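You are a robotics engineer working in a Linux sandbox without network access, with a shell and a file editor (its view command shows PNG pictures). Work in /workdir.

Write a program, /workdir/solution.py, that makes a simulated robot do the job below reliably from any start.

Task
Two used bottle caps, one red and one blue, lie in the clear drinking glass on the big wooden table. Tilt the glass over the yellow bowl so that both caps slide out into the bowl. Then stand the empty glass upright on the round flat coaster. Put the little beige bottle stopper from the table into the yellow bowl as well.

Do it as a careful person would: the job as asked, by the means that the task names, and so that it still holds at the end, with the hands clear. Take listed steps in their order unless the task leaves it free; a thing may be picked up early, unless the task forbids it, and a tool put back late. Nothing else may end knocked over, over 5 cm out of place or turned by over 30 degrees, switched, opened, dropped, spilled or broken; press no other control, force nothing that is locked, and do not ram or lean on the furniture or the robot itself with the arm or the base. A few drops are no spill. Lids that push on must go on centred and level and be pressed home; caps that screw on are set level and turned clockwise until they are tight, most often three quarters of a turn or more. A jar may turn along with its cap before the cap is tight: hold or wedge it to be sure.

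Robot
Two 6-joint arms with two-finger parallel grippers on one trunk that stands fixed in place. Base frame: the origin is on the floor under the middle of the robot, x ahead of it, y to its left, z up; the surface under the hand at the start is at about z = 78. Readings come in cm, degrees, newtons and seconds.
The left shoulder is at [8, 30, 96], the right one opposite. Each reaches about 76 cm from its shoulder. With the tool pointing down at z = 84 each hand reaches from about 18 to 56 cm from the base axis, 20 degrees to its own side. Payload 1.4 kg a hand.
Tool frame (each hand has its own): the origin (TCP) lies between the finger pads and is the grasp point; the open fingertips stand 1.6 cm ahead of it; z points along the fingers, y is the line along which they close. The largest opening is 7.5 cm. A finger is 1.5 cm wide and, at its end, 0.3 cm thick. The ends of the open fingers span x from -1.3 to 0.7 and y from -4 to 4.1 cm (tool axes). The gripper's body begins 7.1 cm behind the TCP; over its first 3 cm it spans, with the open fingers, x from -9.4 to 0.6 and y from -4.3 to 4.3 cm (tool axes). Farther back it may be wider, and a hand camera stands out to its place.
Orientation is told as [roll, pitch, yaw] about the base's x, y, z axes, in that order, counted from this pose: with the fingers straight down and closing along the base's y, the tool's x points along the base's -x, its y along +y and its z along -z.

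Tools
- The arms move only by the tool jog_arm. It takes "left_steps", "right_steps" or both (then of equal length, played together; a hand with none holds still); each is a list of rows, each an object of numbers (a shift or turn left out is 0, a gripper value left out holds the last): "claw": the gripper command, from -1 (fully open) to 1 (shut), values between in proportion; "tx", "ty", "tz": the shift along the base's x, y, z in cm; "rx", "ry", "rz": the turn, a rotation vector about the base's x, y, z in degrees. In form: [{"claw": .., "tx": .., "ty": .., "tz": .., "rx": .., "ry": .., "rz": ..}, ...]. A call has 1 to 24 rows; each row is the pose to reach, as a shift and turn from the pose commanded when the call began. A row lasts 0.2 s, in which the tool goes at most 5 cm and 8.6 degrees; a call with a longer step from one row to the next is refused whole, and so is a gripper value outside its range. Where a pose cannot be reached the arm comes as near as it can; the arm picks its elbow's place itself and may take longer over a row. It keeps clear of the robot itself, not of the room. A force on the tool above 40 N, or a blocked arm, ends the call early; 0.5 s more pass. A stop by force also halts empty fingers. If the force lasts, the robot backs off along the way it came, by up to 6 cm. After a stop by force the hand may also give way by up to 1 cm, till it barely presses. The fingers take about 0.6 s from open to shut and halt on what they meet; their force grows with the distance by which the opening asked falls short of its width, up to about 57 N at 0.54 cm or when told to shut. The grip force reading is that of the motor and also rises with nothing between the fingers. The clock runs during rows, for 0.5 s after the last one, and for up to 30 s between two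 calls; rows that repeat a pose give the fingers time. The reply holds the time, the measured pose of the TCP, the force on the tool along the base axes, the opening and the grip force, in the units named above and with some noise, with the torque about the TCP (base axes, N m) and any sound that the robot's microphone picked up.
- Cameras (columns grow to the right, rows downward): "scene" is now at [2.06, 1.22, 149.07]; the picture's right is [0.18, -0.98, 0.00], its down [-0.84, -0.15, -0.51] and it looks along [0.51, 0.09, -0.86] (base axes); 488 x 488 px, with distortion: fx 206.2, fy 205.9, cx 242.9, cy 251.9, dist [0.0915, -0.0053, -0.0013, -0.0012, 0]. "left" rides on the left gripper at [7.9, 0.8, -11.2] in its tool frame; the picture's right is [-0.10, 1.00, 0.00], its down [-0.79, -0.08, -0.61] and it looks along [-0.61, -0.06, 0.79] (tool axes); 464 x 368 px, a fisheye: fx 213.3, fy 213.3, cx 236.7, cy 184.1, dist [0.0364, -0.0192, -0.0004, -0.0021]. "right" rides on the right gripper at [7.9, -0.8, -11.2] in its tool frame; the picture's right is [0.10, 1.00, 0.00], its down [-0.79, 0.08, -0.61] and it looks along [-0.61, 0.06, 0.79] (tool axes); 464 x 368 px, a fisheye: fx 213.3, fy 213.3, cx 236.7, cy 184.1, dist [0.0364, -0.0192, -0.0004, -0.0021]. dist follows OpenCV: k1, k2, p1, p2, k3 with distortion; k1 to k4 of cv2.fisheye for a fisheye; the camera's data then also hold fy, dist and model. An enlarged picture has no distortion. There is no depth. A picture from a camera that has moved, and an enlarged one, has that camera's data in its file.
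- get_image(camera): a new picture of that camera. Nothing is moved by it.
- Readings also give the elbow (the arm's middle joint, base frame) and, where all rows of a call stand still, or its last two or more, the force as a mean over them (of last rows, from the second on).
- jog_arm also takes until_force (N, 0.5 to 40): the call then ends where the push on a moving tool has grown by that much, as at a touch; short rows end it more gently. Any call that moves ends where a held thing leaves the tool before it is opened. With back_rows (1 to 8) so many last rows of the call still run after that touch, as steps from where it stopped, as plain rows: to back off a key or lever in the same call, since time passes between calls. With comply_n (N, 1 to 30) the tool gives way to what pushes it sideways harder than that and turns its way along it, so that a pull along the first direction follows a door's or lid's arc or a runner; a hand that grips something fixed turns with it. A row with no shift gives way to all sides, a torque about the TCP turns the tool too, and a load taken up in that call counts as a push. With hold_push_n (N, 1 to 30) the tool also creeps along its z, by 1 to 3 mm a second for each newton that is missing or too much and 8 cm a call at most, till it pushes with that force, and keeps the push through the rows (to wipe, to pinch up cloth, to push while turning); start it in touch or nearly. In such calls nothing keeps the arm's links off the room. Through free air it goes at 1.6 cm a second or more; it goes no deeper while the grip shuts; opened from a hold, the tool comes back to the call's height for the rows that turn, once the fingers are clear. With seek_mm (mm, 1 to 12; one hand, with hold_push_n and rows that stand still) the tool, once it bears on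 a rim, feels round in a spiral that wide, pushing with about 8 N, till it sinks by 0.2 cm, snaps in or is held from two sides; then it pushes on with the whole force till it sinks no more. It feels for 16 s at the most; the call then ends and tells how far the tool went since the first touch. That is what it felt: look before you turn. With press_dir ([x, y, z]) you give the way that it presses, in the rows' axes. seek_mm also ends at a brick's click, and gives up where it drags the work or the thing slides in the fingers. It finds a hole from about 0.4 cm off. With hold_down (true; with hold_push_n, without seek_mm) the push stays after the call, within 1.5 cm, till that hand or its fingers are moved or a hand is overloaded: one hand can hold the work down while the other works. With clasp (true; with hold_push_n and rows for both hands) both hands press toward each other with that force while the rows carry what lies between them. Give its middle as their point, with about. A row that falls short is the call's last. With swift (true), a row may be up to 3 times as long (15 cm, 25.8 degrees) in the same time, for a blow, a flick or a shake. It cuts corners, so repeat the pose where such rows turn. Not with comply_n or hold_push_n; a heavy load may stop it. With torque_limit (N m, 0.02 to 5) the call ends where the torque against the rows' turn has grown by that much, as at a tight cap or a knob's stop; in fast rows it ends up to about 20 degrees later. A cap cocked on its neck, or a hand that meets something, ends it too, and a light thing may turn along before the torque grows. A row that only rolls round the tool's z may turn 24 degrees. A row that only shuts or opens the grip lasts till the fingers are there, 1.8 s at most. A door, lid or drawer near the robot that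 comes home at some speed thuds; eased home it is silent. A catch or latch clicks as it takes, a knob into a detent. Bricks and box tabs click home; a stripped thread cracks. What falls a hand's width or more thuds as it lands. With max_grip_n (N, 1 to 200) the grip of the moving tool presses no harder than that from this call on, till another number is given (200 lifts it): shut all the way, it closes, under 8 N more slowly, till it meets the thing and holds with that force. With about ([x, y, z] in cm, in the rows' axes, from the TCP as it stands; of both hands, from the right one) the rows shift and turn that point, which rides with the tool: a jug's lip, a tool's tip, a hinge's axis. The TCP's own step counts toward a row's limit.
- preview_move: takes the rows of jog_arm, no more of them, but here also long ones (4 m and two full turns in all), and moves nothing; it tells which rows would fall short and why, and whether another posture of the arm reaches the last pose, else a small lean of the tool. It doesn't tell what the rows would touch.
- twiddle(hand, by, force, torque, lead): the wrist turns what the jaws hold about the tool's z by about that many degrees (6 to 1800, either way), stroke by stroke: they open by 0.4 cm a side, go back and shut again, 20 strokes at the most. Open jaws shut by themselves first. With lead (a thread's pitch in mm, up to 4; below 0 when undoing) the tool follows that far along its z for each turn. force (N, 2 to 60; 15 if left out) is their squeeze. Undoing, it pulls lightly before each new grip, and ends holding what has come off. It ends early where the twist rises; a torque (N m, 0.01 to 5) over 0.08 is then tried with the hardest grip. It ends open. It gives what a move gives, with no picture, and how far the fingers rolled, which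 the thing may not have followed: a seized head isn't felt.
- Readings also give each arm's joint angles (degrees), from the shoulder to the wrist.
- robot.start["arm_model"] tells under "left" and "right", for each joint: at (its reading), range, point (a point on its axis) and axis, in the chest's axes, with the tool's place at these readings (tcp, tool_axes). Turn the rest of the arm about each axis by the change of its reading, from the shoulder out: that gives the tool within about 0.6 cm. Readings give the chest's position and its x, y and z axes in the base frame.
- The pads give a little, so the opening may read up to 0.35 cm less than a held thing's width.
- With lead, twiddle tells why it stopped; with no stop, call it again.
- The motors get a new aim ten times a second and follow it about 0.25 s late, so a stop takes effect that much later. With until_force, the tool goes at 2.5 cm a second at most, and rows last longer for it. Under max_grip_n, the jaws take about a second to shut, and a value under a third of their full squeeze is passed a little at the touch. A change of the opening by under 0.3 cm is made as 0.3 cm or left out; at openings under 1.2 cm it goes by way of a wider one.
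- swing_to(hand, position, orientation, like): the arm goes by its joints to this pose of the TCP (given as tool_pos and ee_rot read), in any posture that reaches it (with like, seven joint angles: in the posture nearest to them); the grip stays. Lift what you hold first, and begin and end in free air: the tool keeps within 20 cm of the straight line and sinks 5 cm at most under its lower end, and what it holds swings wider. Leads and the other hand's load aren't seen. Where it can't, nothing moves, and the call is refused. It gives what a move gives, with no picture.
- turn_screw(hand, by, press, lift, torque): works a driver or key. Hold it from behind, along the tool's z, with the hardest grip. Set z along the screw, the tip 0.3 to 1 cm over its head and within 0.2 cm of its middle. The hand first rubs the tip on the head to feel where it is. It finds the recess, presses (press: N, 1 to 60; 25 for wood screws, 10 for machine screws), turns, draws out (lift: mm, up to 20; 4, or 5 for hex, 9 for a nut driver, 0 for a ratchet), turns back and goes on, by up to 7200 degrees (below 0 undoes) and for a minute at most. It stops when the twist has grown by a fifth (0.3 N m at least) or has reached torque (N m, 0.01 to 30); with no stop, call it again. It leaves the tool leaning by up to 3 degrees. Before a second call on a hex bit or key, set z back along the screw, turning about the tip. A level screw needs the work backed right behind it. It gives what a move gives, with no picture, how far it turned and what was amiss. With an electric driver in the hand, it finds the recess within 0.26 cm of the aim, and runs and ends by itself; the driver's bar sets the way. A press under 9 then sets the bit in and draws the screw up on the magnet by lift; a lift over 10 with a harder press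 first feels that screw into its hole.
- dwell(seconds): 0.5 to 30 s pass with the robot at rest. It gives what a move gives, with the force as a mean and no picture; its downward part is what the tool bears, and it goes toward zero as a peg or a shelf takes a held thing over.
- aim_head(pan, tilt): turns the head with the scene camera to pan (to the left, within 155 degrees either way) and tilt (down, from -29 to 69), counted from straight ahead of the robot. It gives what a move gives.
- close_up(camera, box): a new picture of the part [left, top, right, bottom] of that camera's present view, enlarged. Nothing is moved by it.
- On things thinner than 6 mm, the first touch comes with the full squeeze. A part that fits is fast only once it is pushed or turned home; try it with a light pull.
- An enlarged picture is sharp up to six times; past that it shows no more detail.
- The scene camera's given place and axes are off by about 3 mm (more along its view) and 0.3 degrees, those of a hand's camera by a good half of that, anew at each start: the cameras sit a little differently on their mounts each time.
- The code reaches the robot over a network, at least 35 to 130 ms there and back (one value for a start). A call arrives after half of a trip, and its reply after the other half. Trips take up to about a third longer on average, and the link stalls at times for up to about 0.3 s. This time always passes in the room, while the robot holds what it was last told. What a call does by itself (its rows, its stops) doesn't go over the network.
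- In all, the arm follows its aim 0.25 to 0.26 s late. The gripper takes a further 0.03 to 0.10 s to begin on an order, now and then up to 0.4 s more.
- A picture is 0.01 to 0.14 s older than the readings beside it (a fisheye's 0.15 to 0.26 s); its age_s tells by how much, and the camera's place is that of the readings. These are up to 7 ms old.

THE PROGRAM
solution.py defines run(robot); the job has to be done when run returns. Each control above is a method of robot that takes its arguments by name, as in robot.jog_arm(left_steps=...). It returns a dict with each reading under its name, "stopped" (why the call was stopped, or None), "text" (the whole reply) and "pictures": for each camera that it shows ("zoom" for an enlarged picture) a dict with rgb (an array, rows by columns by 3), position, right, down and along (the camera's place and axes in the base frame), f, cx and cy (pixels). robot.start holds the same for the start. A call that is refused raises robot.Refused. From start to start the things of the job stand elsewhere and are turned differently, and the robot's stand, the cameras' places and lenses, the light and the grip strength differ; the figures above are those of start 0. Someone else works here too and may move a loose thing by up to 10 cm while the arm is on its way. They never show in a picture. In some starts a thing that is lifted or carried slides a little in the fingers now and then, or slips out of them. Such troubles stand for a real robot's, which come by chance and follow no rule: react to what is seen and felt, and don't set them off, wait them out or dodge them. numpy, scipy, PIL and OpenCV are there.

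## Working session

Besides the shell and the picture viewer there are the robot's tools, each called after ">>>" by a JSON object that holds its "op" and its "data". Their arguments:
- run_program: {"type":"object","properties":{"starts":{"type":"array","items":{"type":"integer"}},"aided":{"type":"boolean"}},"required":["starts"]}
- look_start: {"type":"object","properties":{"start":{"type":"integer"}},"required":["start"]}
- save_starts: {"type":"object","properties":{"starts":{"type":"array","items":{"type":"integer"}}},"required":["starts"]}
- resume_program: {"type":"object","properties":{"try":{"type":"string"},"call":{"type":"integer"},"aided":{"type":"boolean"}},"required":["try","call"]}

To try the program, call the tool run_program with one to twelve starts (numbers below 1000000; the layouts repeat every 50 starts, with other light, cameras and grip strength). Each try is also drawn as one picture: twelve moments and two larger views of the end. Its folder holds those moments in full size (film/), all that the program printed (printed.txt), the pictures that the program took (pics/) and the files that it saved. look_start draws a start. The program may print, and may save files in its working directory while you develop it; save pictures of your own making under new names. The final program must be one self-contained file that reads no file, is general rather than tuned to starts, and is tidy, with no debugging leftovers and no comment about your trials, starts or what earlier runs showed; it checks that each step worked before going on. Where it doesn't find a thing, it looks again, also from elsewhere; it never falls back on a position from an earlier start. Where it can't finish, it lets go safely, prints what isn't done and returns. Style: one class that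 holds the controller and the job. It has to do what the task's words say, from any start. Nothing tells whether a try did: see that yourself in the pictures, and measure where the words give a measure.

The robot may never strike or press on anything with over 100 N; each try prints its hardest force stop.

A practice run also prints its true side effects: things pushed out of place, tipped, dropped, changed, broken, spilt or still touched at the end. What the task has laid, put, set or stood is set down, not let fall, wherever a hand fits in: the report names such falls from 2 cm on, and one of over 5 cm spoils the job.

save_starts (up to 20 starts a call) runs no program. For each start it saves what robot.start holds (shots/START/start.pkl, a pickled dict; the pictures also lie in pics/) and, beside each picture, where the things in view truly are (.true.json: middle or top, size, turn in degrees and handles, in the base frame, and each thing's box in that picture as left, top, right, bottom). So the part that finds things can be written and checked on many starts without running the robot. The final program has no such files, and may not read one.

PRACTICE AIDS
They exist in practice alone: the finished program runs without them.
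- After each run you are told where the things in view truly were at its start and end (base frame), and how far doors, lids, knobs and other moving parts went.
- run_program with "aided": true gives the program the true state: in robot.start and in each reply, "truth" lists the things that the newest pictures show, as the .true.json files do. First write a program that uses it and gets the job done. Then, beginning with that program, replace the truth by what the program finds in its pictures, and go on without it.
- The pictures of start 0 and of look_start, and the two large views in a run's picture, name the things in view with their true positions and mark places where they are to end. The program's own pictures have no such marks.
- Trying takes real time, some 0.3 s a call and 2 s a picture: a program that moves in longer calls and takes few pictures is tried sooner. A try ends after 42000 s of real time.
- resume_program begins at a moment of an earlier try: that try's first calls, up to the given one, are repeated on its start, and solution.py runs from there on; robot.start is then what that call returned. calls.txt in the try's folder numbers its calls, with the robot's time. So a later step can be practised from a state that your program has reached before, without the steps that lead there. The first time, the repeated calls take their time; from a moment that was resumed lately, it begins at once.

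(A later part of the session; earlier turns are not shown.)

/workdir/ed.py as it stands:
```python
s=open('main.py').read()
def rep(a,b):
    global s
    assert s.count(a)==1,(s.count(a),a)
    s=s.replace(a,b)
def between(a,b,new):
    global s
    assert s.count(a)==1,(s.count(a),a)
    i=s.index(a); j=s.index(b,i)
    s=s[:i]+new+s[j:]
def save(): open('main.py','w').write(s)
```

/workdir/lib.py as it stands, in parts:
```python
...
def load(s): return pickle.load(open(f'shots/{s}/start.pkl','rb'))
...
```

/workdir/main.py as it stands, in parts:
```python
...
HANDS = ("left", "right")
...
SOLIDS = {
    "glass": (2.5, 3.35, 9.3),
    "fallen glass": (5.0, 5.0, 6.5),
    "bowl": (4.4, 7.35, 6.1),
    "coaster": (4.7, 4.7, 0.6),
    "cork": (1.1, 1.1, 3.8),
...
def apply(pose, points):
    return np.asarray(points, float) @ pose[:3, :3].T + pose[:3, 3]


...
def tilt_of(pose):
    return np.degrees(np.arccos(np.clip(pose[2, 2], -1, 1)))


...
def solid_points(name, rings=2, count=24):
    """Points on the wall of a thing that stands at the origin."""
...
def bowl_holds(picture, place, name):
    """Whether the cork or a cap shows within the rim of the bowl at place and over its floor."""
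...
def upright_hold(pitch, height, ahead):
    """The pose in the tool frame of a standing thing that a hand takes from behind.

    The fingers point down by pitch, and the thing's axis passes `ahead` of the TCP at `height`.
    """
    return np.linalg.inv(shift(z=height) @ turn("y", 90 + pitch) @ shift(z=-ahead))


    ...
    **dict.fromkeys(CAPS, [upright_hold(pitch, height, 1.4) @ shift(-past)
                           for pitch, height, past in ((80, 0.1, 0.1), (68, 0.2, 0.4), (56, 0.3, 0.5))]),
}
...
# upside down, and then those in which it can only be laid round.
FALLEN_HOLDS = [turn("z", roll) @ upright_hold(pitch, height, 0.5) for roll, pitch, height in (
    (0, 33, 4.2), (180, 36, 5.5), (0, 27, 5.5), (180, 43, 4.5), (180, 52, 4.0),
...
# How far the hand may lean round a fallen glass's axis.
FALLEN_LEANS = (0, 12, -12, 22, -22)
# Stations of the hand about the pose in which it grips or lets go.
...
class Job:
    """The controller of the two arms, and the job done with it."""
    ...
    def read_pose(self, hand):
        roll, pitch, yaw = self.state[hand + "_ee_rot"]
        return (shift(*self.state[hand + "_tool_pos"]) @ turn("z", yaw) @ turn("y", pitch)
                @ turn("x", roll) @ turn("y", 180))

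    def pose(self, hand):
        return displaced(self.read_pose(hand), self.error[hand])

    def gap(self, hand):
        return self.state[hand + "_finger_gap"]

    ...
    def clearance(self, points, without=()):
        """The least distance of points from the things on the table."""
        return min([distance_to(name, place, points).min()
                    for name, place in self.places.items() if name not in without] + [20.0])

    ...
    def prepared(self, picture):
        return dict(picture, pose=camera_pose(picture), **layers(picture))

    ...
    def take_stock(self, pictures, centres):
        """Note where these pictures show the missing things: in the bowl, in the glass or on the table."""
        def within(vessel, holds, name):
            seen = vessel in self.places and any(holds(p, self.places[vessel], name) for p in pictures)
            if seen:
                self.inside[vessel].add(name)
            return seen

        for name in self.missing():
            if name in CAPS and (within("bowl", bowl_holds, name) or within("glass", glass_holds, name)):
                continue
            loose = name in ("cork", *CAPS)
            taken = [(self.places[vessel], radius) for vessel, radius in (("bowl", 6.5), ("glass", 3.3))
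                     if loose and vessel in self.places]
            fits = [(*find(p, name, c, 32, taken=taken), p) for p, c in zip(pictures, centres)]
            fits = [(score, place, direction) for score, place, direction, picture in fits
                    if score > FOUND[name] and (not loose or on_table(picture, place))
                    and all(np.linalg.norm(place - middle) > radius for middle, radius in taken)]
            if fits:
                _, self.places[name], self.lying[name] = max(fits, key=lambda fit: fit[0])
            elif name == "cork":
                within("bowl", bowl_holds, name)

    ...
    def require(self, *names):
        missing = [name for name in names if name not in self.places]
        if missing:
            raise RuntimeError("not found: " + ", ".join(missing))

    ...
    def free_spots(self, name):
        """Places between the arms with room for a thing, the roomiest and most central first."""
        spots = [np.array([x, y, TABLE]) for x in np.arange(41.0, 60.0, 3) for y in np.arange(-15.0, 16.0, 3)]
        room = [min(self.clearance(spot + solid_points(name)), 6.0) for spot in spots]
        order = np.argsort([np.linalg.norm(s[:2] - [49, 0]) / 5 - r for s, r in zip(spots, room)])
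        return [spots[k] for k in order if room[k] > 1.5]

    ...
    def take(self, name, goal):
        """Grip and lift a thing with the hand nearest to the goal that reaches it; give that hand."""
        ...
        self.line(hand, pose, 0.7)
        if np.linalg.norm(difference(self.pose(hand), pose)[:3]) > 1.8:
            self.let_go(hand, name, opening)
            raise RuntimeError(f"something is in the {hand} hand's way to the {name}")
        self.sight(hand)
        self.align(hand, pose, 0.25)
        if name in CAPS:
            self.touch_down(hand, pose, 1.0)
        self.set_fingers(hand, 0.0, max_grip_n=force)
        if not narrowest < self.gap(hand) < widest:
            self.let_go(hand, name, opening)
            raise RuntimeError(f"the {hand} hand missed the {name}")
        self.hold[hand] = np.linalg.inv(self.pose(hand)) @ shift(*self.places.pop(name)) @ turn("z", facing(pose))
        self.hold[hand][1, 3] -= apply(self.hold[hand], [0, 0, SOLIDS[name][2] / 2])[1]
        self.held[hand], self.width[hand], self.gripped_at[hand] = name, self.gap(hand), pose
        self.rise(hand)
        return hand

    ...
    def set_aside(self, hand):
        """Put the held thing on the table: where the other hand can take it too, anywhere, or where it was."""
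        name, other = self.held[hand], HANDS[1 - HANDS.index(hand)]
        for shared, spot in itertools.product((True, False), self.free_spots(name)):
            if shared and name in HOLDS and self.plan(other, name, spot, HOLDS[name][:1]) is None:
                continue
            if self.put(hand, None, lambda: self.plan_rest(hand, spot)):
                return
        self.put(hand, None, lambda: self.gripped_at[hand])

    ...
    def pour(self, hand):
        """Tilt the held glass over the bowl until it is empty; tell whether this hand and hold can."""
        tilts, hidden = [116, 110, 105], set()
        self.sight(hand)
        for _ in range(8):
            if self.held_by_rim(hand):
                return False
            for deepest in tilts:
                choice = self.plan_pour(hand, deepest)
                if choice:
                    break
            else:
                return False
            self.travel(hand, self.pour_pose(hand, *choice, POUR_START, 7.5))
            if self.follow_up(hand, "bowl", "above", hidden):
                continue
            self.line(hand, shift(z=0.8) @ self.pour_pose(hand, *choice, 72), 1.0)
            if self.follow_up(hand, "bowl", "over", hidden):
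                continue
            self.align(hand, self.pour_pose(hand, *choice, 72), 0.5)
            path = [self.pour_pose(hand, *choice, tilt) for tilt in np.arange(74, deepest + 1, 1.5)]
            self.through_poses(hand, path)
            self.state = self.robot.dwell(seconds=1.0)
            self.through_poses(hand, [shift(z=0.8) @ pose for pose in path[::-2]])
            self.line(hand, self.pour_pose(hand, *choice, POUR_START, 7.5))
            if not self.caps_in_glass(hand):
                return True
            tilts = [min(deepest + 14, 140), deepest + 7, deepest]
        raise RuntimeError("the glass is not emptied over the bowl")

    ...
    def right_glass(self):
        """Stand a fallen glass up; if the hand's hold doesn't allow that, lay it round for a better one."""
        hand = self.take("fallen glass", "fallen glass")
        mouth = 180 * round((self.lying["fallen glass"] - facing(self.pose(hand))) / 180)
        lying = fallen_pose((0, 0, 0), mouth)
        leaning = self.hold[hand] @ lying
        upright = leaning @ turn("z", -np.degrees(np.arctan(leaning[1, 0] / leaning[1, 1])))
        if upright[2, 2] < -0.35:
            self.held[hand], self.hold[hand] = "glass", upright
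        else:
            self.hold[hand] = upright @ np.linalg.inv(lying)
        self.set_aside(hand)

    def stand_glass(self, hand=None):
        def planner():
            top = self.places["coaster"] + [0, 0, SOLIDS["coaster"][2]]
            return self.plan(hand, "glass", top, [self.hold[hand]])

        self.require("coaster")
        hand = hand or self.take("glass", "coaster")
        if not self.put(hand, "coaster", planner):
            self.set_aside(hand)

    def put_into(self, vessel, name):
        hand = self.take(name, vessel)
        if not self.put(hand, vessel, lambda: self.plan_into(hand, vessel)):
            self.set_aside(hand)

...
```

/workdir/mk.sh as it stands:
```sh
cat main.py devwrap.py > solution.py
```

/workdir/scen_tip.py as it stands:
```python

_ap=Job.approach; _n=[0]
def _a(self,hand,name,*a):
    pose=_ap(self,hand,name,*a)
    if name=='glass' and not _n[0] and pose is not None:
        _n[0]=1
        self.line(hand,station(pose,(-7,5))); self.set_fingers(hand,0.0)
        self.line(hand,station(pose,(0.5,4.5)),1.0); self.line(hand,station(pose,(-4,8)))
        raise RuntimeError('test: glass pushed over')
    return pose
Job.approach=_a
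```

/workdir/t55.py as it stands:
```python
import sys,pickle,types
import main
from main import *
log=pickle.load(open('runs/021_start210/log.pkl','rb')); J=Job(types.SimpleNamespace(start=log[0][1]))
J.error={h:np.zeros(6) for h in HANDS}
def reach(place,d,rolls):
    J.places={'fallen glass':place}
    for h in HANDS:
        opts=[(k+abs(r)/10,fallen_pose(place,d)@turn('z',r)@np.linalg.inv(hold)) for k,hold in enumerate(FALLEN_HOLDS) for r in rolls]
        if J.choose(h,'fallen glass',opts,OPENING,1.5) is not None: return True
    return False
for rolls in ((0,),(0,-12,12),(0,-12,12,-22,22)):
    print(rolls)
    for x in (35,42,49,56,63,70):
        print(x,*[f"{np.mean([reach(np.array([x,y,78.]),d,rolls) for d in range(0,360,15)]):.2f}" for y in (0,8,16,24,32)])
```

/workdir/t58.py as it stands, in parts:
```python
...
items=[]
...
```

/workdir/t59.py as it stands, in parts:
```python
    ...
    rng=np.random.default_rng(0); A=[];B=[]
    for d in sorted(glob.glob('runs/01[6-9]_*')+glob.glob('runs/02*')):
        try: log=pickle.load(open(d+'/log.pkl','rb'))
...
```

```bash
cd /workdir; cat > e3.py <<'E'
exec(open('ed.py').read())
rep('upright_hold(pitch, height, 0.5) for roll, pitch, height in (','upright_hold(pitch, height, -0.2) for roll, pitch, height in (')
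rep('FALLEN_LEANS = (0, 12, -12, 22, -22)','FALLEN_LEANS = (0, 12, -12)')
rep('''        room = [min(self.clearance(spot + solid_points(name)), 6.0) for spot in spots]
''','''        room = [min([np.linalg.norm((spot - place)[:2]) - SOLIDS[other][1] - SOLIDS[name][1]
                     for other, place in self.places.items()] + [6.0]) for spot in spots]
''')
rep('''            elif name == "cork":
''','''            elif name == "cork" and name in self.gripped_at:
''')
rep('self.held[hand], self.width[hand], self.gripped_at[hand] = name, self.gap(hand), pose','self.held[hand], self.width[hand], self.gripped_at[name] = name, self.gap(hand), pose')
rep('lambda: self.gripped_at[hand])','lambda: self.gripped_at[name])')
rep('''            self.held[hand], self.hold[hand] = "glass", upright
''','''            self.held[hand], self.hold[hand] = "glass", upright
''')
save()
E
grep -n "gripped_at" main.py; python - <<'E'
import pickle,types
from main import *
from PIL import Image
log=pickle.load(open('/workdir/runs/023_start206/log.pkl','rb')); J=Job(types.SimpleNamespace(start=log[0][1])); ims=[]
for k in range(346,421):
    n,r,st=log[k]; b=np.array([59.45,19.61,78])
    if n in HANDS:
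        J.state=st; J.error=log[k+1][1]['job']['error']; p=J.prepared(r['pictures'][n]); p['pose']=J.pose(n)@np.linalg.inv(J.read_pose(n))@p['pose']
    elif n=='close_up': p=J.prepared(r['pictures']['zoom'])
    else: continue
    if bowl_holds(p,b,'cork'): print(k,n); ims.append(p['rgb'])
Image.fromarray(np.hstack(ims)).save('/workdir/v/m0.png')
E
```

```text
592:        self.gripped_at = {}
1119:        self.held[hand], self.width[hand], self.gripped_at[hand] = name, self.gap(hand), pose
1162:        self.put(hand, None, lambda: self.gripped_at[hand])
419 left
```

View /workdir/v/m0.png

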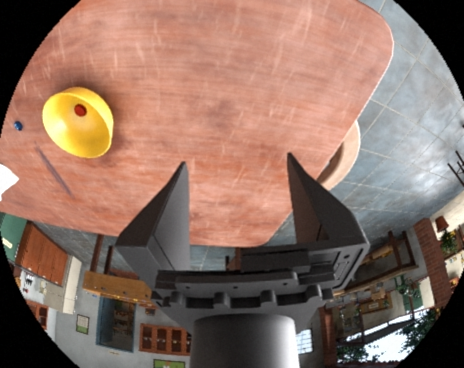

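```bash
cd /workdir; cat > e3.py <<'E'
exec(open('ed.py').read())
rep('upright_hold(pitch, height, 0.5) for roll, pitch, height in (','upright_hold(pitch, height, -0.2) for roll, pitch, height in (')
rep('FALLEN_LEANS = (0, 12, -12, 22, -22)','FALLEN_LEANS = (0, 12, -12)')
rep('''        room = [min(self.clearance(spot + solid_points(name)), 6.0) for spot in spots]
''','''        room = [min([np.linalg.norm((spot - place)[:2]) - SOLIDS[other][1] - SOLIDS[name][1]
                     for other, place in self.places.items()] + [6.0]) for spot in spots]
''')
rep('''            elif name == "cork":
''','''            elif name == "cork" and name in self.lifted:
''')
rep('''        self.gripped_at = {}
''','''        self.gripped_at = {}
        self.lifted = set()
''')
rep('''name, self.gap(hand), pose
''','''name, self.gap(hand), pose
        self.lifted.add(name)
''')
save()
E
python e3.py; cp main.py main_v8.py; sed -i 's/for rolls in .*/for rolls in ((0,),(0,-12,12)):/' t55.py; python t55.py; cat main.py scen_tip.py devwrap.py > solution.py; python -c "import solution"
```

```text
(0,)
35 1.00 1.00 1.00 1.00 1.00
42 1.00 1.00 1.00 1.00 1.00
49 1.00 1.00 1.00 1.00 1.00
56 0.92 1.00 0.92 0.83 0.92
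63 0.67 0.50 0.58 0.67 0.75
70 0.00 0.00 0.25 0.33 0.42
(0, -12, 12)
35 1.00 1.00 1.00 1.00 1.00
42 1.00 1.00 1.00 1.00 1.00
49 1.00 1.00 1.00 1.00 1.00
56 1.00 1.00 1.00 1.00 1.00
63 0.92 0.83 0.92 0.96 0.92
70 0.00 0.17 0.58 0.67 0.62
```

>>> {"op": "run_program", "data": {"starts": [206,217,224,213,219,222,226,229], "aided": true}}

```text
start 206: the program ran to its end; ended at 1021 s after 533 calls; force stops 0; side effects: none; picture: runs/024_start206/film.png
truly, at the start (base frame, cm): ribbed glass middle [51.0, 5.0, 82.7], turned 90.0 degrees; enamel bowl middle [59.1, 19.5, 81.1], turned -110.0 degrees; cork coaster middle [50.0, -7.4, 78.3], turned 18.0 degrees; cork middle [42.4, 8.6, 79.9], turned -79.0 degrees; bread cloth middle [81.1, -46.9, 86.2], its own corners [[107.3, -56.4, 78.1], [88.9, -22.1, 78.1], [56.1, -36.7, 78.1], [73.3, -71.3, 78.1]], 56% lying open
truly, at the end (base frame, cm): ribbed glass middle [44.7, -11.8, 83.3], turned -139.0 degrees; enamel bowl middle [59.1, 19.5, 81.1], turned -110.0 degrees; used crown cap middle [35.6, -9.1, 78.3], turned 167.0 degrees; used crown cap middle [63.0, -2.0, 78.3], turned -2.0 degrees; cork coaster middle [44.2, -12.2, 78.3], turned 18.0 degrees; cork middle [59.0, 19.4, 80.3], turned -59.0 degrees
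Mishap: test: glass pushed over
Mishap: the glass slipped out of the right hand
Mishap: the left hand missed the red cap
Mishap: the left hand missed the red cap
Mishap: the left arm was held up: stopped in row 3 (left hand): the held thing left the tool; the commanded pose is now the measured one
Mishap: the blue cap is out of reach
Mishap: the blue cap is out of reach
Mishap: the blue cap is out of reach
Mishap: the blue cap is out of reach
Mishap: the blue cap is out of reach
Mishap: the blue cap is out of reach
Mishap: the blue cap is out of reach
Not done: the blue cap lies on the table; the red cap is not seen in the bowl.

start 217: the program ran to its end; ended at 423 s after 259 calls; force stops 0; side effects: none; picture: runs/024_start217/film.png
truly, at the start (base frame, cm): ribbed glass middle [56.0, 5.0, 82.7], turned 90.0 degrees; enamel bowl middle [65.6, 35.6, 81.1], turned 106.0 degrees; cork coaster middle [67.6, -10.1, 78.3], turned 140.0 degrees; cork middle [46.3, 19.8, 79.9], turned 169.0 degrees
truly, at the end (base frame, cm): ribbed glass middle [68.1, -9.9, 83.3], turned 85.0 degrees; enamel bowl middle [65.6, 35.6, 81.1], turned 106.0 degrees; used crown cap middle [63.6, 37.2, 78.7], turned 87.0 degrees; used crown cap middle [66.2, 35.5, 78.7], turned 90.0 degrees; cork coaster middle [67.6, -10.1, 78.3], turned 140.0 degrees; cork middle [69.2, 35.3, 80.2], turned -141.0 degrees
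Mishap: test: glass pushed over
Done: the caps and the cork are in the bowl, and the glass stands on the coaster.

start 224: the program ran to its end; ended at 171 s after 110 calls; force stops 0; side effects: none; picture: runs/024_start224/film.png
truly, at the start (base frame, cm): ribbed glass middle [46.0, 0.0, 82.7], turned 90.0 degrees; enamel bowl middle [42.5, 24.3, 81.1], turned -101.0 degrees; cork coaster middle [37.9, -18.5, 78.3], turned 2.0 degrees; cork middle [41.5, 13.2, 79.9], turned 5.0 degrees; bread cloth middle [76.1, -51.9, 86.2], its own corners [[102.3, -61.4, 78.1], [83.9, -27.1, 78.1], [51.1, -41.7, 78.1], [68.3, -76.3, 78.1]], 56% lying open; bread basket middle [76.0, -52.0, 82.6], turned 90.0 degrees
truly, at the end (base frame, cm): ribbed glass middle [38.2, -18.7, 83.3], turned 58.0 degrees; enamel bowl middle [42.5, 24.3, 81.1], turned -101.0 degrees; used crown cap middle [42.3, 22.5, 78.7], turned 160.0 degrees; used crown cap middle [41.6, 25.7, 78.7], turned -123.0 degrees; cork coaster middle [37.9, -18.5, 78.3], turned 2.0 degrees; cork middle [42.4, 24.3, 80.9], turned 91.0 degrees
Mishap: test: glass pushed over
Done: the caps and the cork are in the bowl, and the glass stands on the coaster.

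start 213: the program ran to its end; ended at 617 s after 352 calls; force stops 0; side effects: none; picture: runs/024_start213/film.png
truly, at the start (base frame, cm): ribbed glass middle [51.0, 0.0, 82.7], turned 90.0 degrees; enamel bowl middle [57.5, 31.1, 81.1], turned 45.0 degrees; cork coaster middle [43.8, -32.0, 78.3], turned 76.0 degrees; cork middle [43.8, 0.1, 79.9], turned 119.0 degrees
truly, at the end (base frame, cm): ribbed glass middle [44.7, -31.7, 83.3], turned 39.0 degrees; enamel bowl middle [57.5, 31.1, 81.1], turned 45.0 degrees; used crown cap middle [59.5, 32.7, 78.7], turned -81.0 degrees; used crown cap middle [57.7, 28.5, 78.7], turned 37.0 degrees; cork coaster middle [43.9, -32.0, 78.3], turned 76.0 degrees; cork middle [57.5, 31.2, 80.3], turned 161.0 degrees
Mishap: test: glass pushed over
Done: the caps and the cork are in the bowl, and the glass stands on the coaster.

start 219: the program ran to its end; ended at 414 s after 253 calls; force stops 0; side effects: none; picture: runs/024_start219/film.png
truly, at the start (base frame, cm): ribbed glass middle [51.0, 5.0, 82.7], turned 90.0 degrees; enamel bowl middle [59.5, 37.7, 81.1], turned -153.0 degrees; cork coaster middle [57.9, -10.0, 78.3], turned -37.0 degrees; cork middle [43.8, 26.6, 79.9], turned 0.0 degrees; bread cloth middle [81.1, -46.9, 86.2], its own corners [[107.3, -56.4, 78.1], [88.9, -22.1, 78.1], [56.1, -36.7, 78.1], [73.3, -71.3, 78.1]], 56% lying open; bread basket middle [81.0, -47.0, 82.6], turned 90.0 degrees
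truly, at the end (base frame, cm): ribbed glass middle [65.0, -10.1, 83.3], turned 56.0 degrees; enamel bowl middle [59.5, 37.7, 81.1], turned -153.0 degrees; used crown cap middle [61.5, 37.4, 78.7], turned 36.0 degrees; used crown cap middle [58.0, 39.8, 78.7], turned -168.0 degrees; cork coaster middle [64.4, -9.9, 78.3], turned -37.0 degrees; cork middle [57.4, 37.2, 79.5], turned -132.0 degrees
Mishap: test: glass pushed over
Done: the caps and the cork are in the bowl, and the glass stands on the coaster.

start 222: the program ran to its end; ended at 168 s after 109 calls; force stops 0; side effects: none; picture: runs/024_start222/film.png
truly, at the start (base frame, cm): ribbed glass middle [51.0, 0.0, 82.7], turned 90.0 degrees; enamel bowl middle [43.1, 23.5, 81.1], turned 150.0 degrees; cork coaster middle [60.5, -13.0, 78.3], turned 78.0 degrees; cork middle [47.5, 6.3, 79.9], turned 150.0 degrees
truly, at the end (base frame, cm): ribbed glass middle [60.8, -13.1, 83.3], turned 59.0 degrees; enamel bowl middle [43.1, 23.5, 81.1], turned 150.0 degrees; used crown cap middle [43.4, 23.4, 78.7], turned -38.0 degrees; used crown cap middle [43.2, 26.2, 78.7], turned 39.0 degrees; cork coaster middle [60.5, -13.0, 78.3], turned 78.0 degrees; cork middle [43.0, 23.5, 80.9], turned 170.0 degrees
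Mishap: test: glass pushed over
Done: the caps and the cork are in the bowl, and the glass stands on the coaster.

start 226: the program ran to its end; ended at 172 s after 108 calls; force stops 0; side effects: none; picture: runs/024_start226/film.png
truly, at the start (base frame, cm): ribbed glass middle [51.0, 0.0, 82.7], turned 90.0 degrees; enamel bowl middle [61.2, 20.8, 81.1], turned 2.0 degrees; cork coaster middle [47.3, -24.3, 78.3], turned -49.0 degrees; cork middle [42.7, -3.8, 79.9], turned 153.0 degrees
truly, at the end (base frame, cm): ribbed glass middle [47.2, -24.5, 83.3], turned 106.0 degrees; enamel bowl middle [61.2, 20.8, 81.1], turned 2.0 degrees; used crown cap middle [62.9, 22.6, 78.7], turned 52.0 degrees; used crown cap middle [62.8, 19.1, 78.7], turned -53.0 degrees; cork coaster middle [47.3, -24.3, 78.3], turned -49.0 degrees; cork middle [59.8, 21.2, 79.5], turned -117.0 degrees
Mishap: test: glass pushed over
Done: the caps and the cork are in the bowl, and the glass stands on the coaster.

start 229: the program ran to its end; ended at 546 s after 289 calls; force stops 0; side effects: none; picture: runs/024_start229/film.png
truly, at the start (base frame, cm): ribbed glass middle [51.0, 0.0, 82.7], turned 90.0 degrees; enamel bowl middle [66.5, 29.0, 81.1], turned 66.0 degrees; cork coaster middle [46.0, -33.2, 78.3], turned -152.0 degrees; cork middle [48.0, 18.8, 79.9], turned -172.0 degrees
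truly, at the end (base frame, cm): ribbed glass middle [46.7, -33.4, 83.3], turned 50.0 degrees; enamel bowl middle [66.5, 29.0, 81.1], turned 66.0 degrees; used crown cap middle [67.6, 31.3, 78.7], turned -150.0 degrees; used crown cap middle [69.2, 28.6, 78.7], turned -118.0 degrees; cork coaster middle [46.0, -33.2, 78.3], turned -152.0 degrees; cork middle [65.1, 28.4, 79.5], turned 86.0 degrees
Mishap: test: glass pushed over
Mishap: the fallen glass slipped out of the right hand
Done: the caps and the cork are in the bowl, and the glass stands on the coaster.
```

```bash
cd /workdir; grep -c "fallen glass" runs/024_*/trace.txt; cut -c1-230 runs/024_start206/trace.txt | grep -v "glass_slide\|sight\|glass_on_coaster\|free_hands\|>> survey\|>> search" | uniq | awk '$1>=95 && $1<=330' | grep -v "approach" | head -90
```

```text
runs/024_start206/trace.txt:22
runs/024_start213/trace.txt:44
runs/024_start217/trace.txt:14
runs/024_start219/trace.txt:14
runs/024_start222/trace.txt:0
runs/024_start224/trace.txt:0
runs/024_start226/trace.txt:0
runs/024_start229/trace.txt:15
100    survey -> None {bowl:[59.44, 19.61, 78.0],coaster:[50.38, -7.22, 78.0],cork:[42.78, 8.8, 78.0],blue cap:[63.25, -1.81, 78.0],red cap:[41.74, -0.02, 78.0],fallen glass:[41.1, -0.1, 78.0]}{'bowl': set(), 'glass': set()}{'fall
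100 >> take fallen glass fallen glass
103    look right fallen glass -> ([41.25, -0.1, 78.0],-122.00) 
105    look right fallen glass -> ([41.1, -0.4, 78.0],-122.00) 
107    look right fallen glass -> ([41.25, -0.1, 78.0],-122.00) 
110    align right P[40.86, -0.73, 80.79] 0.25 -> None [0.01, -0.11, 0.09, 0.04, 0.22, -0.15]
112    truth ribbed glass [39.8, -1.3, 86.2] 85
112 >> set_aside right
112 >> put right None fn
112 >> put right None fn
112 >> put right None fn
113    truth ribbed glass [48.0, 0.6, 93.1] 18
114 !! jog_arm stopped in row 5 (right hand): the held thing left the tool; the commanded pose is now the measured one ['heard: thud']
114    truth ribbed glass [42.1, -3.6, 80.9] 87
138    survey -> None {bowl:[59.45, 19.61, 78.0],coaster:[50.34, -7.21, 78.0],cork:[42.78, 8.82, 78.0],red cap:[39.42, -10.93, 78.0],blue cap:[63.26, -1.81, 78.0],fallen glass:[42.45, -3.4, 78.0]}{'bowl': set(), 'glass': set()}{'f
138 >> take fallen glass fallen glass
141    look right fallen glass -> ([42.6, -3.4, 78.0],-128.00) 
143    look right fallen glass -> ([42.75, -3.55, 78.0],-128.00) 
145    look right fallen glass -> ([42.6, -3.4, 78.0],-130.00) 
150    align right P[42.16, -4.0, 80.79] 0.25 -> None [-0.09, -0.03, -0.11, -0.09, 0.34, -0.08]
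152    truth ribbed glass [41.5, -3.9, 88.8] 85
152 >> set_aside right
152 >> put right None fn
152 >> put right None fn
153    truth ribbed glass [32.2, 1.2, 92.6] 12
154    truth ribbed glass [31.0, 2.0, 92.2] 2
156    truth ribbed glass [40.8, -0.2, 85.7] 2
158    truth ribbed glass [40.6, -0.2, 85.0] 3
159    truth ribbed glass [40.6, -0.6, 85.1] 1
160    truth ribbed glass [40.7, -0.2, 85.1] 3
160    align right P[41.21, -0.06, 85.87] 0.30 -> None [-0.05, 0.19, -0.18, 0.32, 0.31, 0.19]
163    truth ribbed glass [40.8, -0.1, 84.5] 3
165    truth ribbed glass [40.7, -0.2, 83.8] 3
167    truth ribbed glass [40.7, -0.2, 83.2] 3
169    truth ribbed glass [40.8, 0.0, 82.8] 3
170    touch_down right P[41.21, -0.05, 83.37] 2.50 -> None [0.08, 0.23, -0.06, 0.6, -0.8, 0.12]
170 >> let_go right glass 7.14
178    survey -> None {glass:[41.17, 0.27, 78.0],bowl:[59.44, 19.61, 78.0],coaster:[50.38, -7.21, 78.0],cork:[42.78, 8.82, 78.0],red cap:[39.42, -10.93, 78.0],blue cap:[63.25, -1.8, 78.0]}{'bowl': set(), 'glass': set()}{}
178 >> take red cap glass
181    look left red cap -> ([39.41, -10.91, 78.0],None) 
183    look left red cap -> ([39.39, -10.91, 78.0],None) 
185    look left red cap -> ([39.35, -10.9, 78.0],None) 
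193    align left P[39.23, -10.87, 79.5] 0.25 -> None [0.11, -0.06, 0.48, -0.25, -0.37, 0.03]
195    touch_down left P[39.23, -10.87, 79.5] 1.00 -> None [0.12, -0.07, 0.48, -0.23, -0.27, 0.13]
196 >> let_go left red cap 5.00
207    survey -> None {glass:[41.17, 0.27, 78.0],bowl:[59.42, 19.61, 78.0],coaster:[50.38, -7.21, 78.0],cork:[42.76, 8.8, 78.0],red cap:[38.11, -9.98, 78.0],blue cap:[63.25, -1.8, 78.0]}{'bowl': set(), 'glass': set()}{}
207 >> take red cap glass
210    look left red cap -> ([38.1, -9.95, 78.0],None) 
212    look left red cap -> ([38.08, -9.95, 78.0],None) 
214    look left red cap -> ([38.06, -9.94, 78.0],None) 
222    align left P[37.94, -9.89, 79.5] 0.25 -> None [0.24, -0.17, 0.45, -0.64, -0.67, -0.04]
224    touch_down left P[37.94, -9.89, 79.5] 1.00 -> None [0.22, -0.2, 0.45, -0.64, -0.67, 0.06]
225 >> let_go left red cap 5.00
236    survey -> None {glass:[41.17, 0.27, 78.0],bowl:[59.43, 19.62, 78.0],coaster:[50.38, -7.22, 78.0],cork:[42.78, 8.83, 78.0],red cap:[36.78, -9.45, 78.0],blue cap:[63.25, -1.81, 78.0]}{'bowl': set(), 'glass': set()}{}
236 >> take red cap glass
239    look left red cap -> ([36.78, -9.41, 78.0],None) 
241    look left red cap -> ([36.76, -9.39, 78.0],None) 
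243    look left red cap -> ([36.74, -9.38, 78.0],None) 
251    align left P[36.63, -9.32, 79.5] 0.25 -> None [0.02, 0.06, 0.5, 0.02, 0.01, -0.04]
253    touch_down left P[36.63, -9.32, 79.5] 1.00 -> None [0.02, 0.06, 0.49, 0.02, 0.01, -0.04]
254 !! jog_arm stopped in row 3 (left hand): the held thing left the tool; the commanded pose is now the measured one []
279    survey -> None {glass:[41.17, 0.27, 78.0],bowl:[59.44, 19.6, 78.0],coaster:[50.39, -7.22, 78.0],cork:[42.77, 8.82, 78.0],blue cap:[63.26, -1.8, 78.0]}{'bowl': set(), 'glass': set()}{}
279 >> take blue cap glass
300    survey -> None {glass:[41.17, 0.27, 78.0],bowl:[59.44, 19.61, 78.0],coaster:[50.38, -7.22, 78.0],cork:[42.77, 8.81, 78.0],blue cap:[63.25, -1.81, 78.0]}{'bowl': set(), 'glass': set()}{}
300 >> take blue cap glass
321    survey -> None {glass:[41.17, 0.27, 78.0],bowl:[59.45, 19.61, 78.0],coaster:[50.38, -7.21, 78.0],cork:[42.77, 8.82, 78.0],blue cap:[63.24, -1.8, 78.0]}{'bowl': set(), 'glass': set()}{}
321 >> take blue cap glass
```

```bash
cd /workdir; python - <<'E'
import pickle,types,glob
from main import *
from PIL import Image
np.set_printoptions(linewidth=200,suppress=True,precision=2)
ims=[]
for d in sorted(glob.glob('runs/01[6-9]_*')+glob.glob('runs/02[0-4]_*')):
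    t=open(d+'/trace.txt').read() if glob.glob(d+'/trace.txt') else ''
    if 'cap glass' not in t and 'cap bowl' not in t: continue
    log=pickle.load(open(d+'/log.pkl','rb')); J=Job(types.SimpleNamespace(start=log[0][1])); T=None
    for k,(n,r,st) in enumerate(log):
        caps=[x for x in r.get('truth',[]) if 'cap' in x['name']]
        if n in HANDS: last=(k,r['pictures'][n]['rgb'],caps)
        if n=='jog_arm' and r['args'].get('max_grip_n')==10:
            h=[a[:-6] for a in r['args'] if a.endswith('_steps')][0]; J.state=log[k-1][2]; J.error=r['job']['error']; P=J.pose(h)
            pl=[(np.linalg.norm(v[:2]-P[:2,3]),v) for a,v in r['job']['places'].items() if 'cap' in a]; v=min(pl,key=lambda x:x[0])[1]
            print(d[5:],k,h,'gap',r[h+'_finger_gap'],'cap in tool',apply(np.linalg.inv(P),v+[0,0,0.3]),'pitch',round(tilt_of(P)-90),'z',P[2,3].round(2),[ (c.get('tilt')) for c in last[2]])
            im=last[1][::-1,::-1][40:260,130:330].copy(); cv2.putText(im,f"{d[5:8]}/{d[-3:]} {r[h+'_finger_gap']}",(3,15),0,0.5,(0,255,0),2); ims.append(im)
while len(ims)%7: ims.append(ims[0]*0)
Image.fromarray(np.vstack([np.hstack(ims[i:i+7]) for i in range(0,len(ims),7)])).save('v/m0.png')
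E
```

```text
016_start163 105 right gap 2.73 cap in tool [-0.    0.18  1.55] pitch 80 z 79.83 [0, 180]
016_start163 136 right gap 2.61 cap in tool [0.06 0.05 1.64] pitch 80 z 79.92 [0, 180]
016_start163 174 right gap 2.73 cap in tool [0.01 0.07 1.57] pitch 80 z 79.85 [0, 180]
016_start163 205 right gap 2.61 cap in tool [-0.05  0.07  1.67] pitch 80 z 79.93 [0, 180]
016_start163 237 right gap 2.73 cap in tool [ 0.06 -0.08  1.4 ] pitch 80 z 79.69 [0, 180]
016_start163 268 right gap 2.64 cap in tool [0.1  0.08 1.71] pitch 80 z 80.0 [0, 180]
016_start163 313 right gap 2.81 cap in tool [-0.22  0.06  1.46] pitch 80 z 79.7 [180]
016_start167 123 right gap 2.94 cap in tool [ 0.   -0.01  1.64] pitch 68 z 79.82 [180, 180]
017_start169 110 left gap 2.77 cap in tool [ 0.15 -0.07  1.42] pitch 80 z 79.72 [0]
018_start176 91 right gap 2.84 cap in tool [0.05 0.02 1.49] pitch 68 z 79.7 [180]
018_start177 108 right gap 2.69 cap in tool [0.07 0.1  1.42] pitch 68 z 79.64 [0, 180]
018_start177 128 right gap 2.66 cap in tool [ 0.03 -0.    1.4 ] pitch 68 z 79.61 [0, 180]
018_start177 151 right gap 2.69 cap in tool [0.02 0.09 1.45] pitch 68 z 79.65 [0, 180]
018_start177 171 right gap 2.63 cap in tool [-0.04 -0.02  1.45] pitch 68 z 79.63 [0, 180]
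018_start177 192 right gap 0.0 cap in tool [0.05 0.09 1.55] pitch 57 z 79.62 [0, 180]
018_start177 216 right gap 0.25 cap in tool [ 0.2  -0.01  1.5 ] pitch 56 z 79.66 [0, 180]
018_start177 234 right gap 0.0 cap in tool [ 0.09 -0.08  1.49] pitch 56 z 79.59 [0, 180]
018_start177 254 left gap 2.58 cap in tool [-0.04  0.1   1.39] pitch 80 z 79.67 [0, 180]
018_start177 271 left gap 2.74 cap in tool [-0.03  0.18  1.37] pitch 80 z 79.65 [0, 180]
018_start177 296 left gap 2.83 cap in tool [ 0.17 -0.02  1.57] pitch 56 z 79.7 [0, 180]
020_start216 107 right gap 2.76 cap in tool [ 0.13 -0.04  1.43] pitch 80 z 79.73 [0]
023_start211 91 right gap 2.77 cap in tool [0.5  0.05 1.28] pitch 68 z 79.67 [0]
023_start216 115 right gap 2.79 cap in tool [0.26 0.03 1.4 ] pitch 80 z 79.72 [0]
024_start206 196 left gap 0.0 cap in tool [0.65 0.05 1.55] pitch 68 z 79.98 [0, 0]
024_start206 225 left gap 0.0 cap in tool [0.78 0.12 1.46] pitch 67 z 79.95 [0, 0]
024_start206 254 left gap 1.04 cap in tool [ 0.51 -0.06  1.61] pitch 68 z 79.98 [0, 0]
```

View /workdir/v/m0.png

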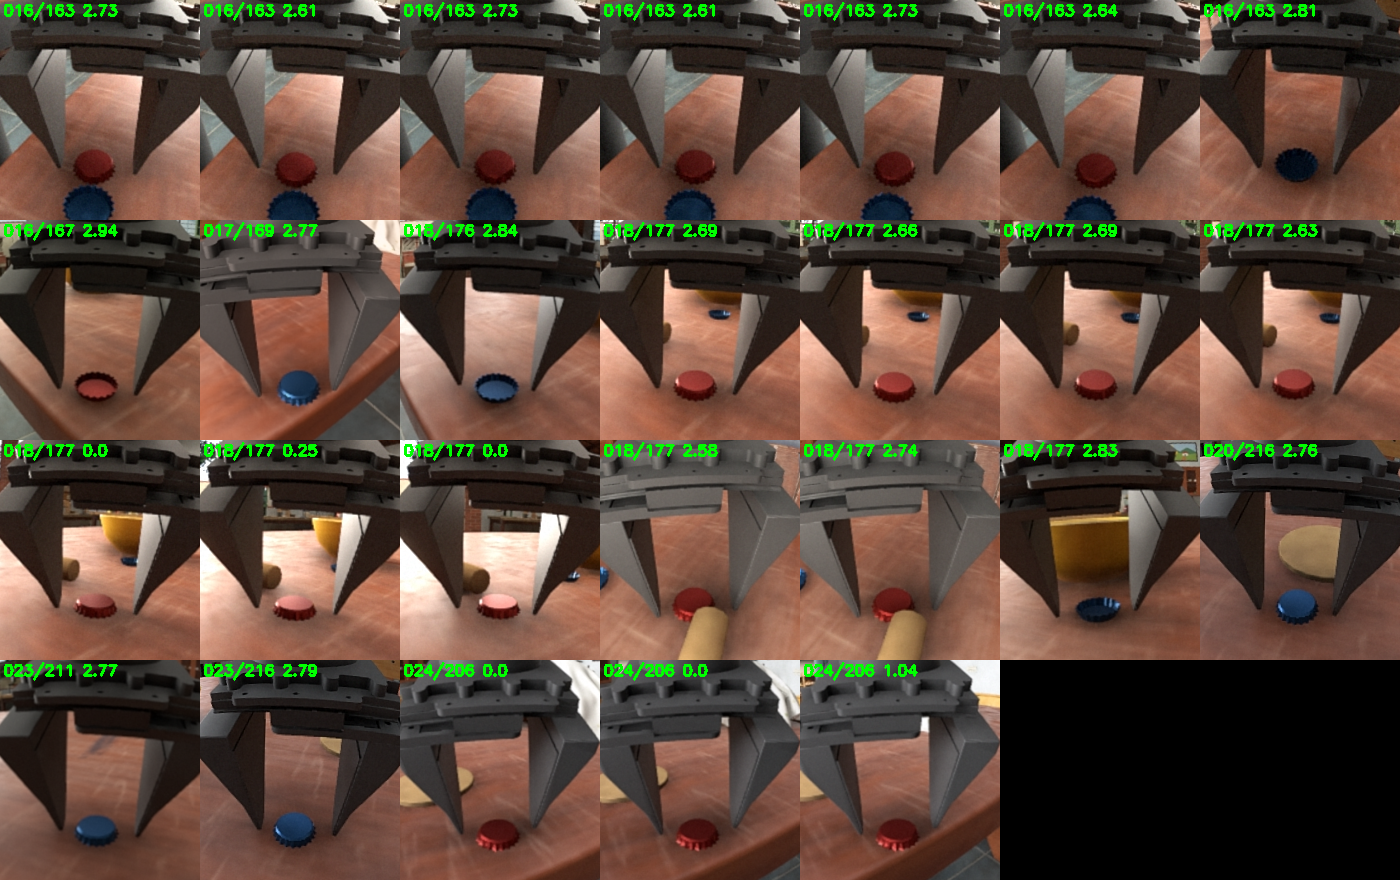

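```bash
cd /workdir; cat > e4.py <<'E'
exec(open('ed.py').read())
rep('((80, 0.1, 0.1), (68, 0.2, 0.4), (56, 0.3, 0.5))','((80, 0.1, 0.0), (68, 0.2, 0.1), (56, 0.3, 0.4))')
rep('''        tilts, hidden = [116, 110, 105], set()
''','''        tilts, hidden = [116, 110, 105], set()
        self.require("bowl")
''')
rep('''        self.require("coaster")
        hand = hand or self.take("glass", "coaster")
''','''        hand = hand or self.take("glass", "coaster")
        self.require("coaster")
''')
rep('''        hand = self.take(name, vessel)
''','''        hand = self.take(name, vessel)
        self.require(vessel)
''')
save()
E
python e4.py; cp main.py main_v9.py; awk 'length>120{print FILENAME": "FNR": "length}' main.py; python - <<'E'
import ast,re
src=open('/workdir/main.py').read(); t=ast.parse(src)
names=[n.name for n in ast.walk(t) if isinstance(n,ast.FunctionDef)]+[x.id for n in t.body if isinstance(n,ast.Assign) for tt in n.targets for x in ast.walk(tt) if isinstance(x,ast.Name)]
print('unused:',[n for n in names if len(re.findall(r'\b'+n+r'\b',src))<2])
E
sh mk.sh; python -c "import solution"
```

```text
unused: ['__init__']
```

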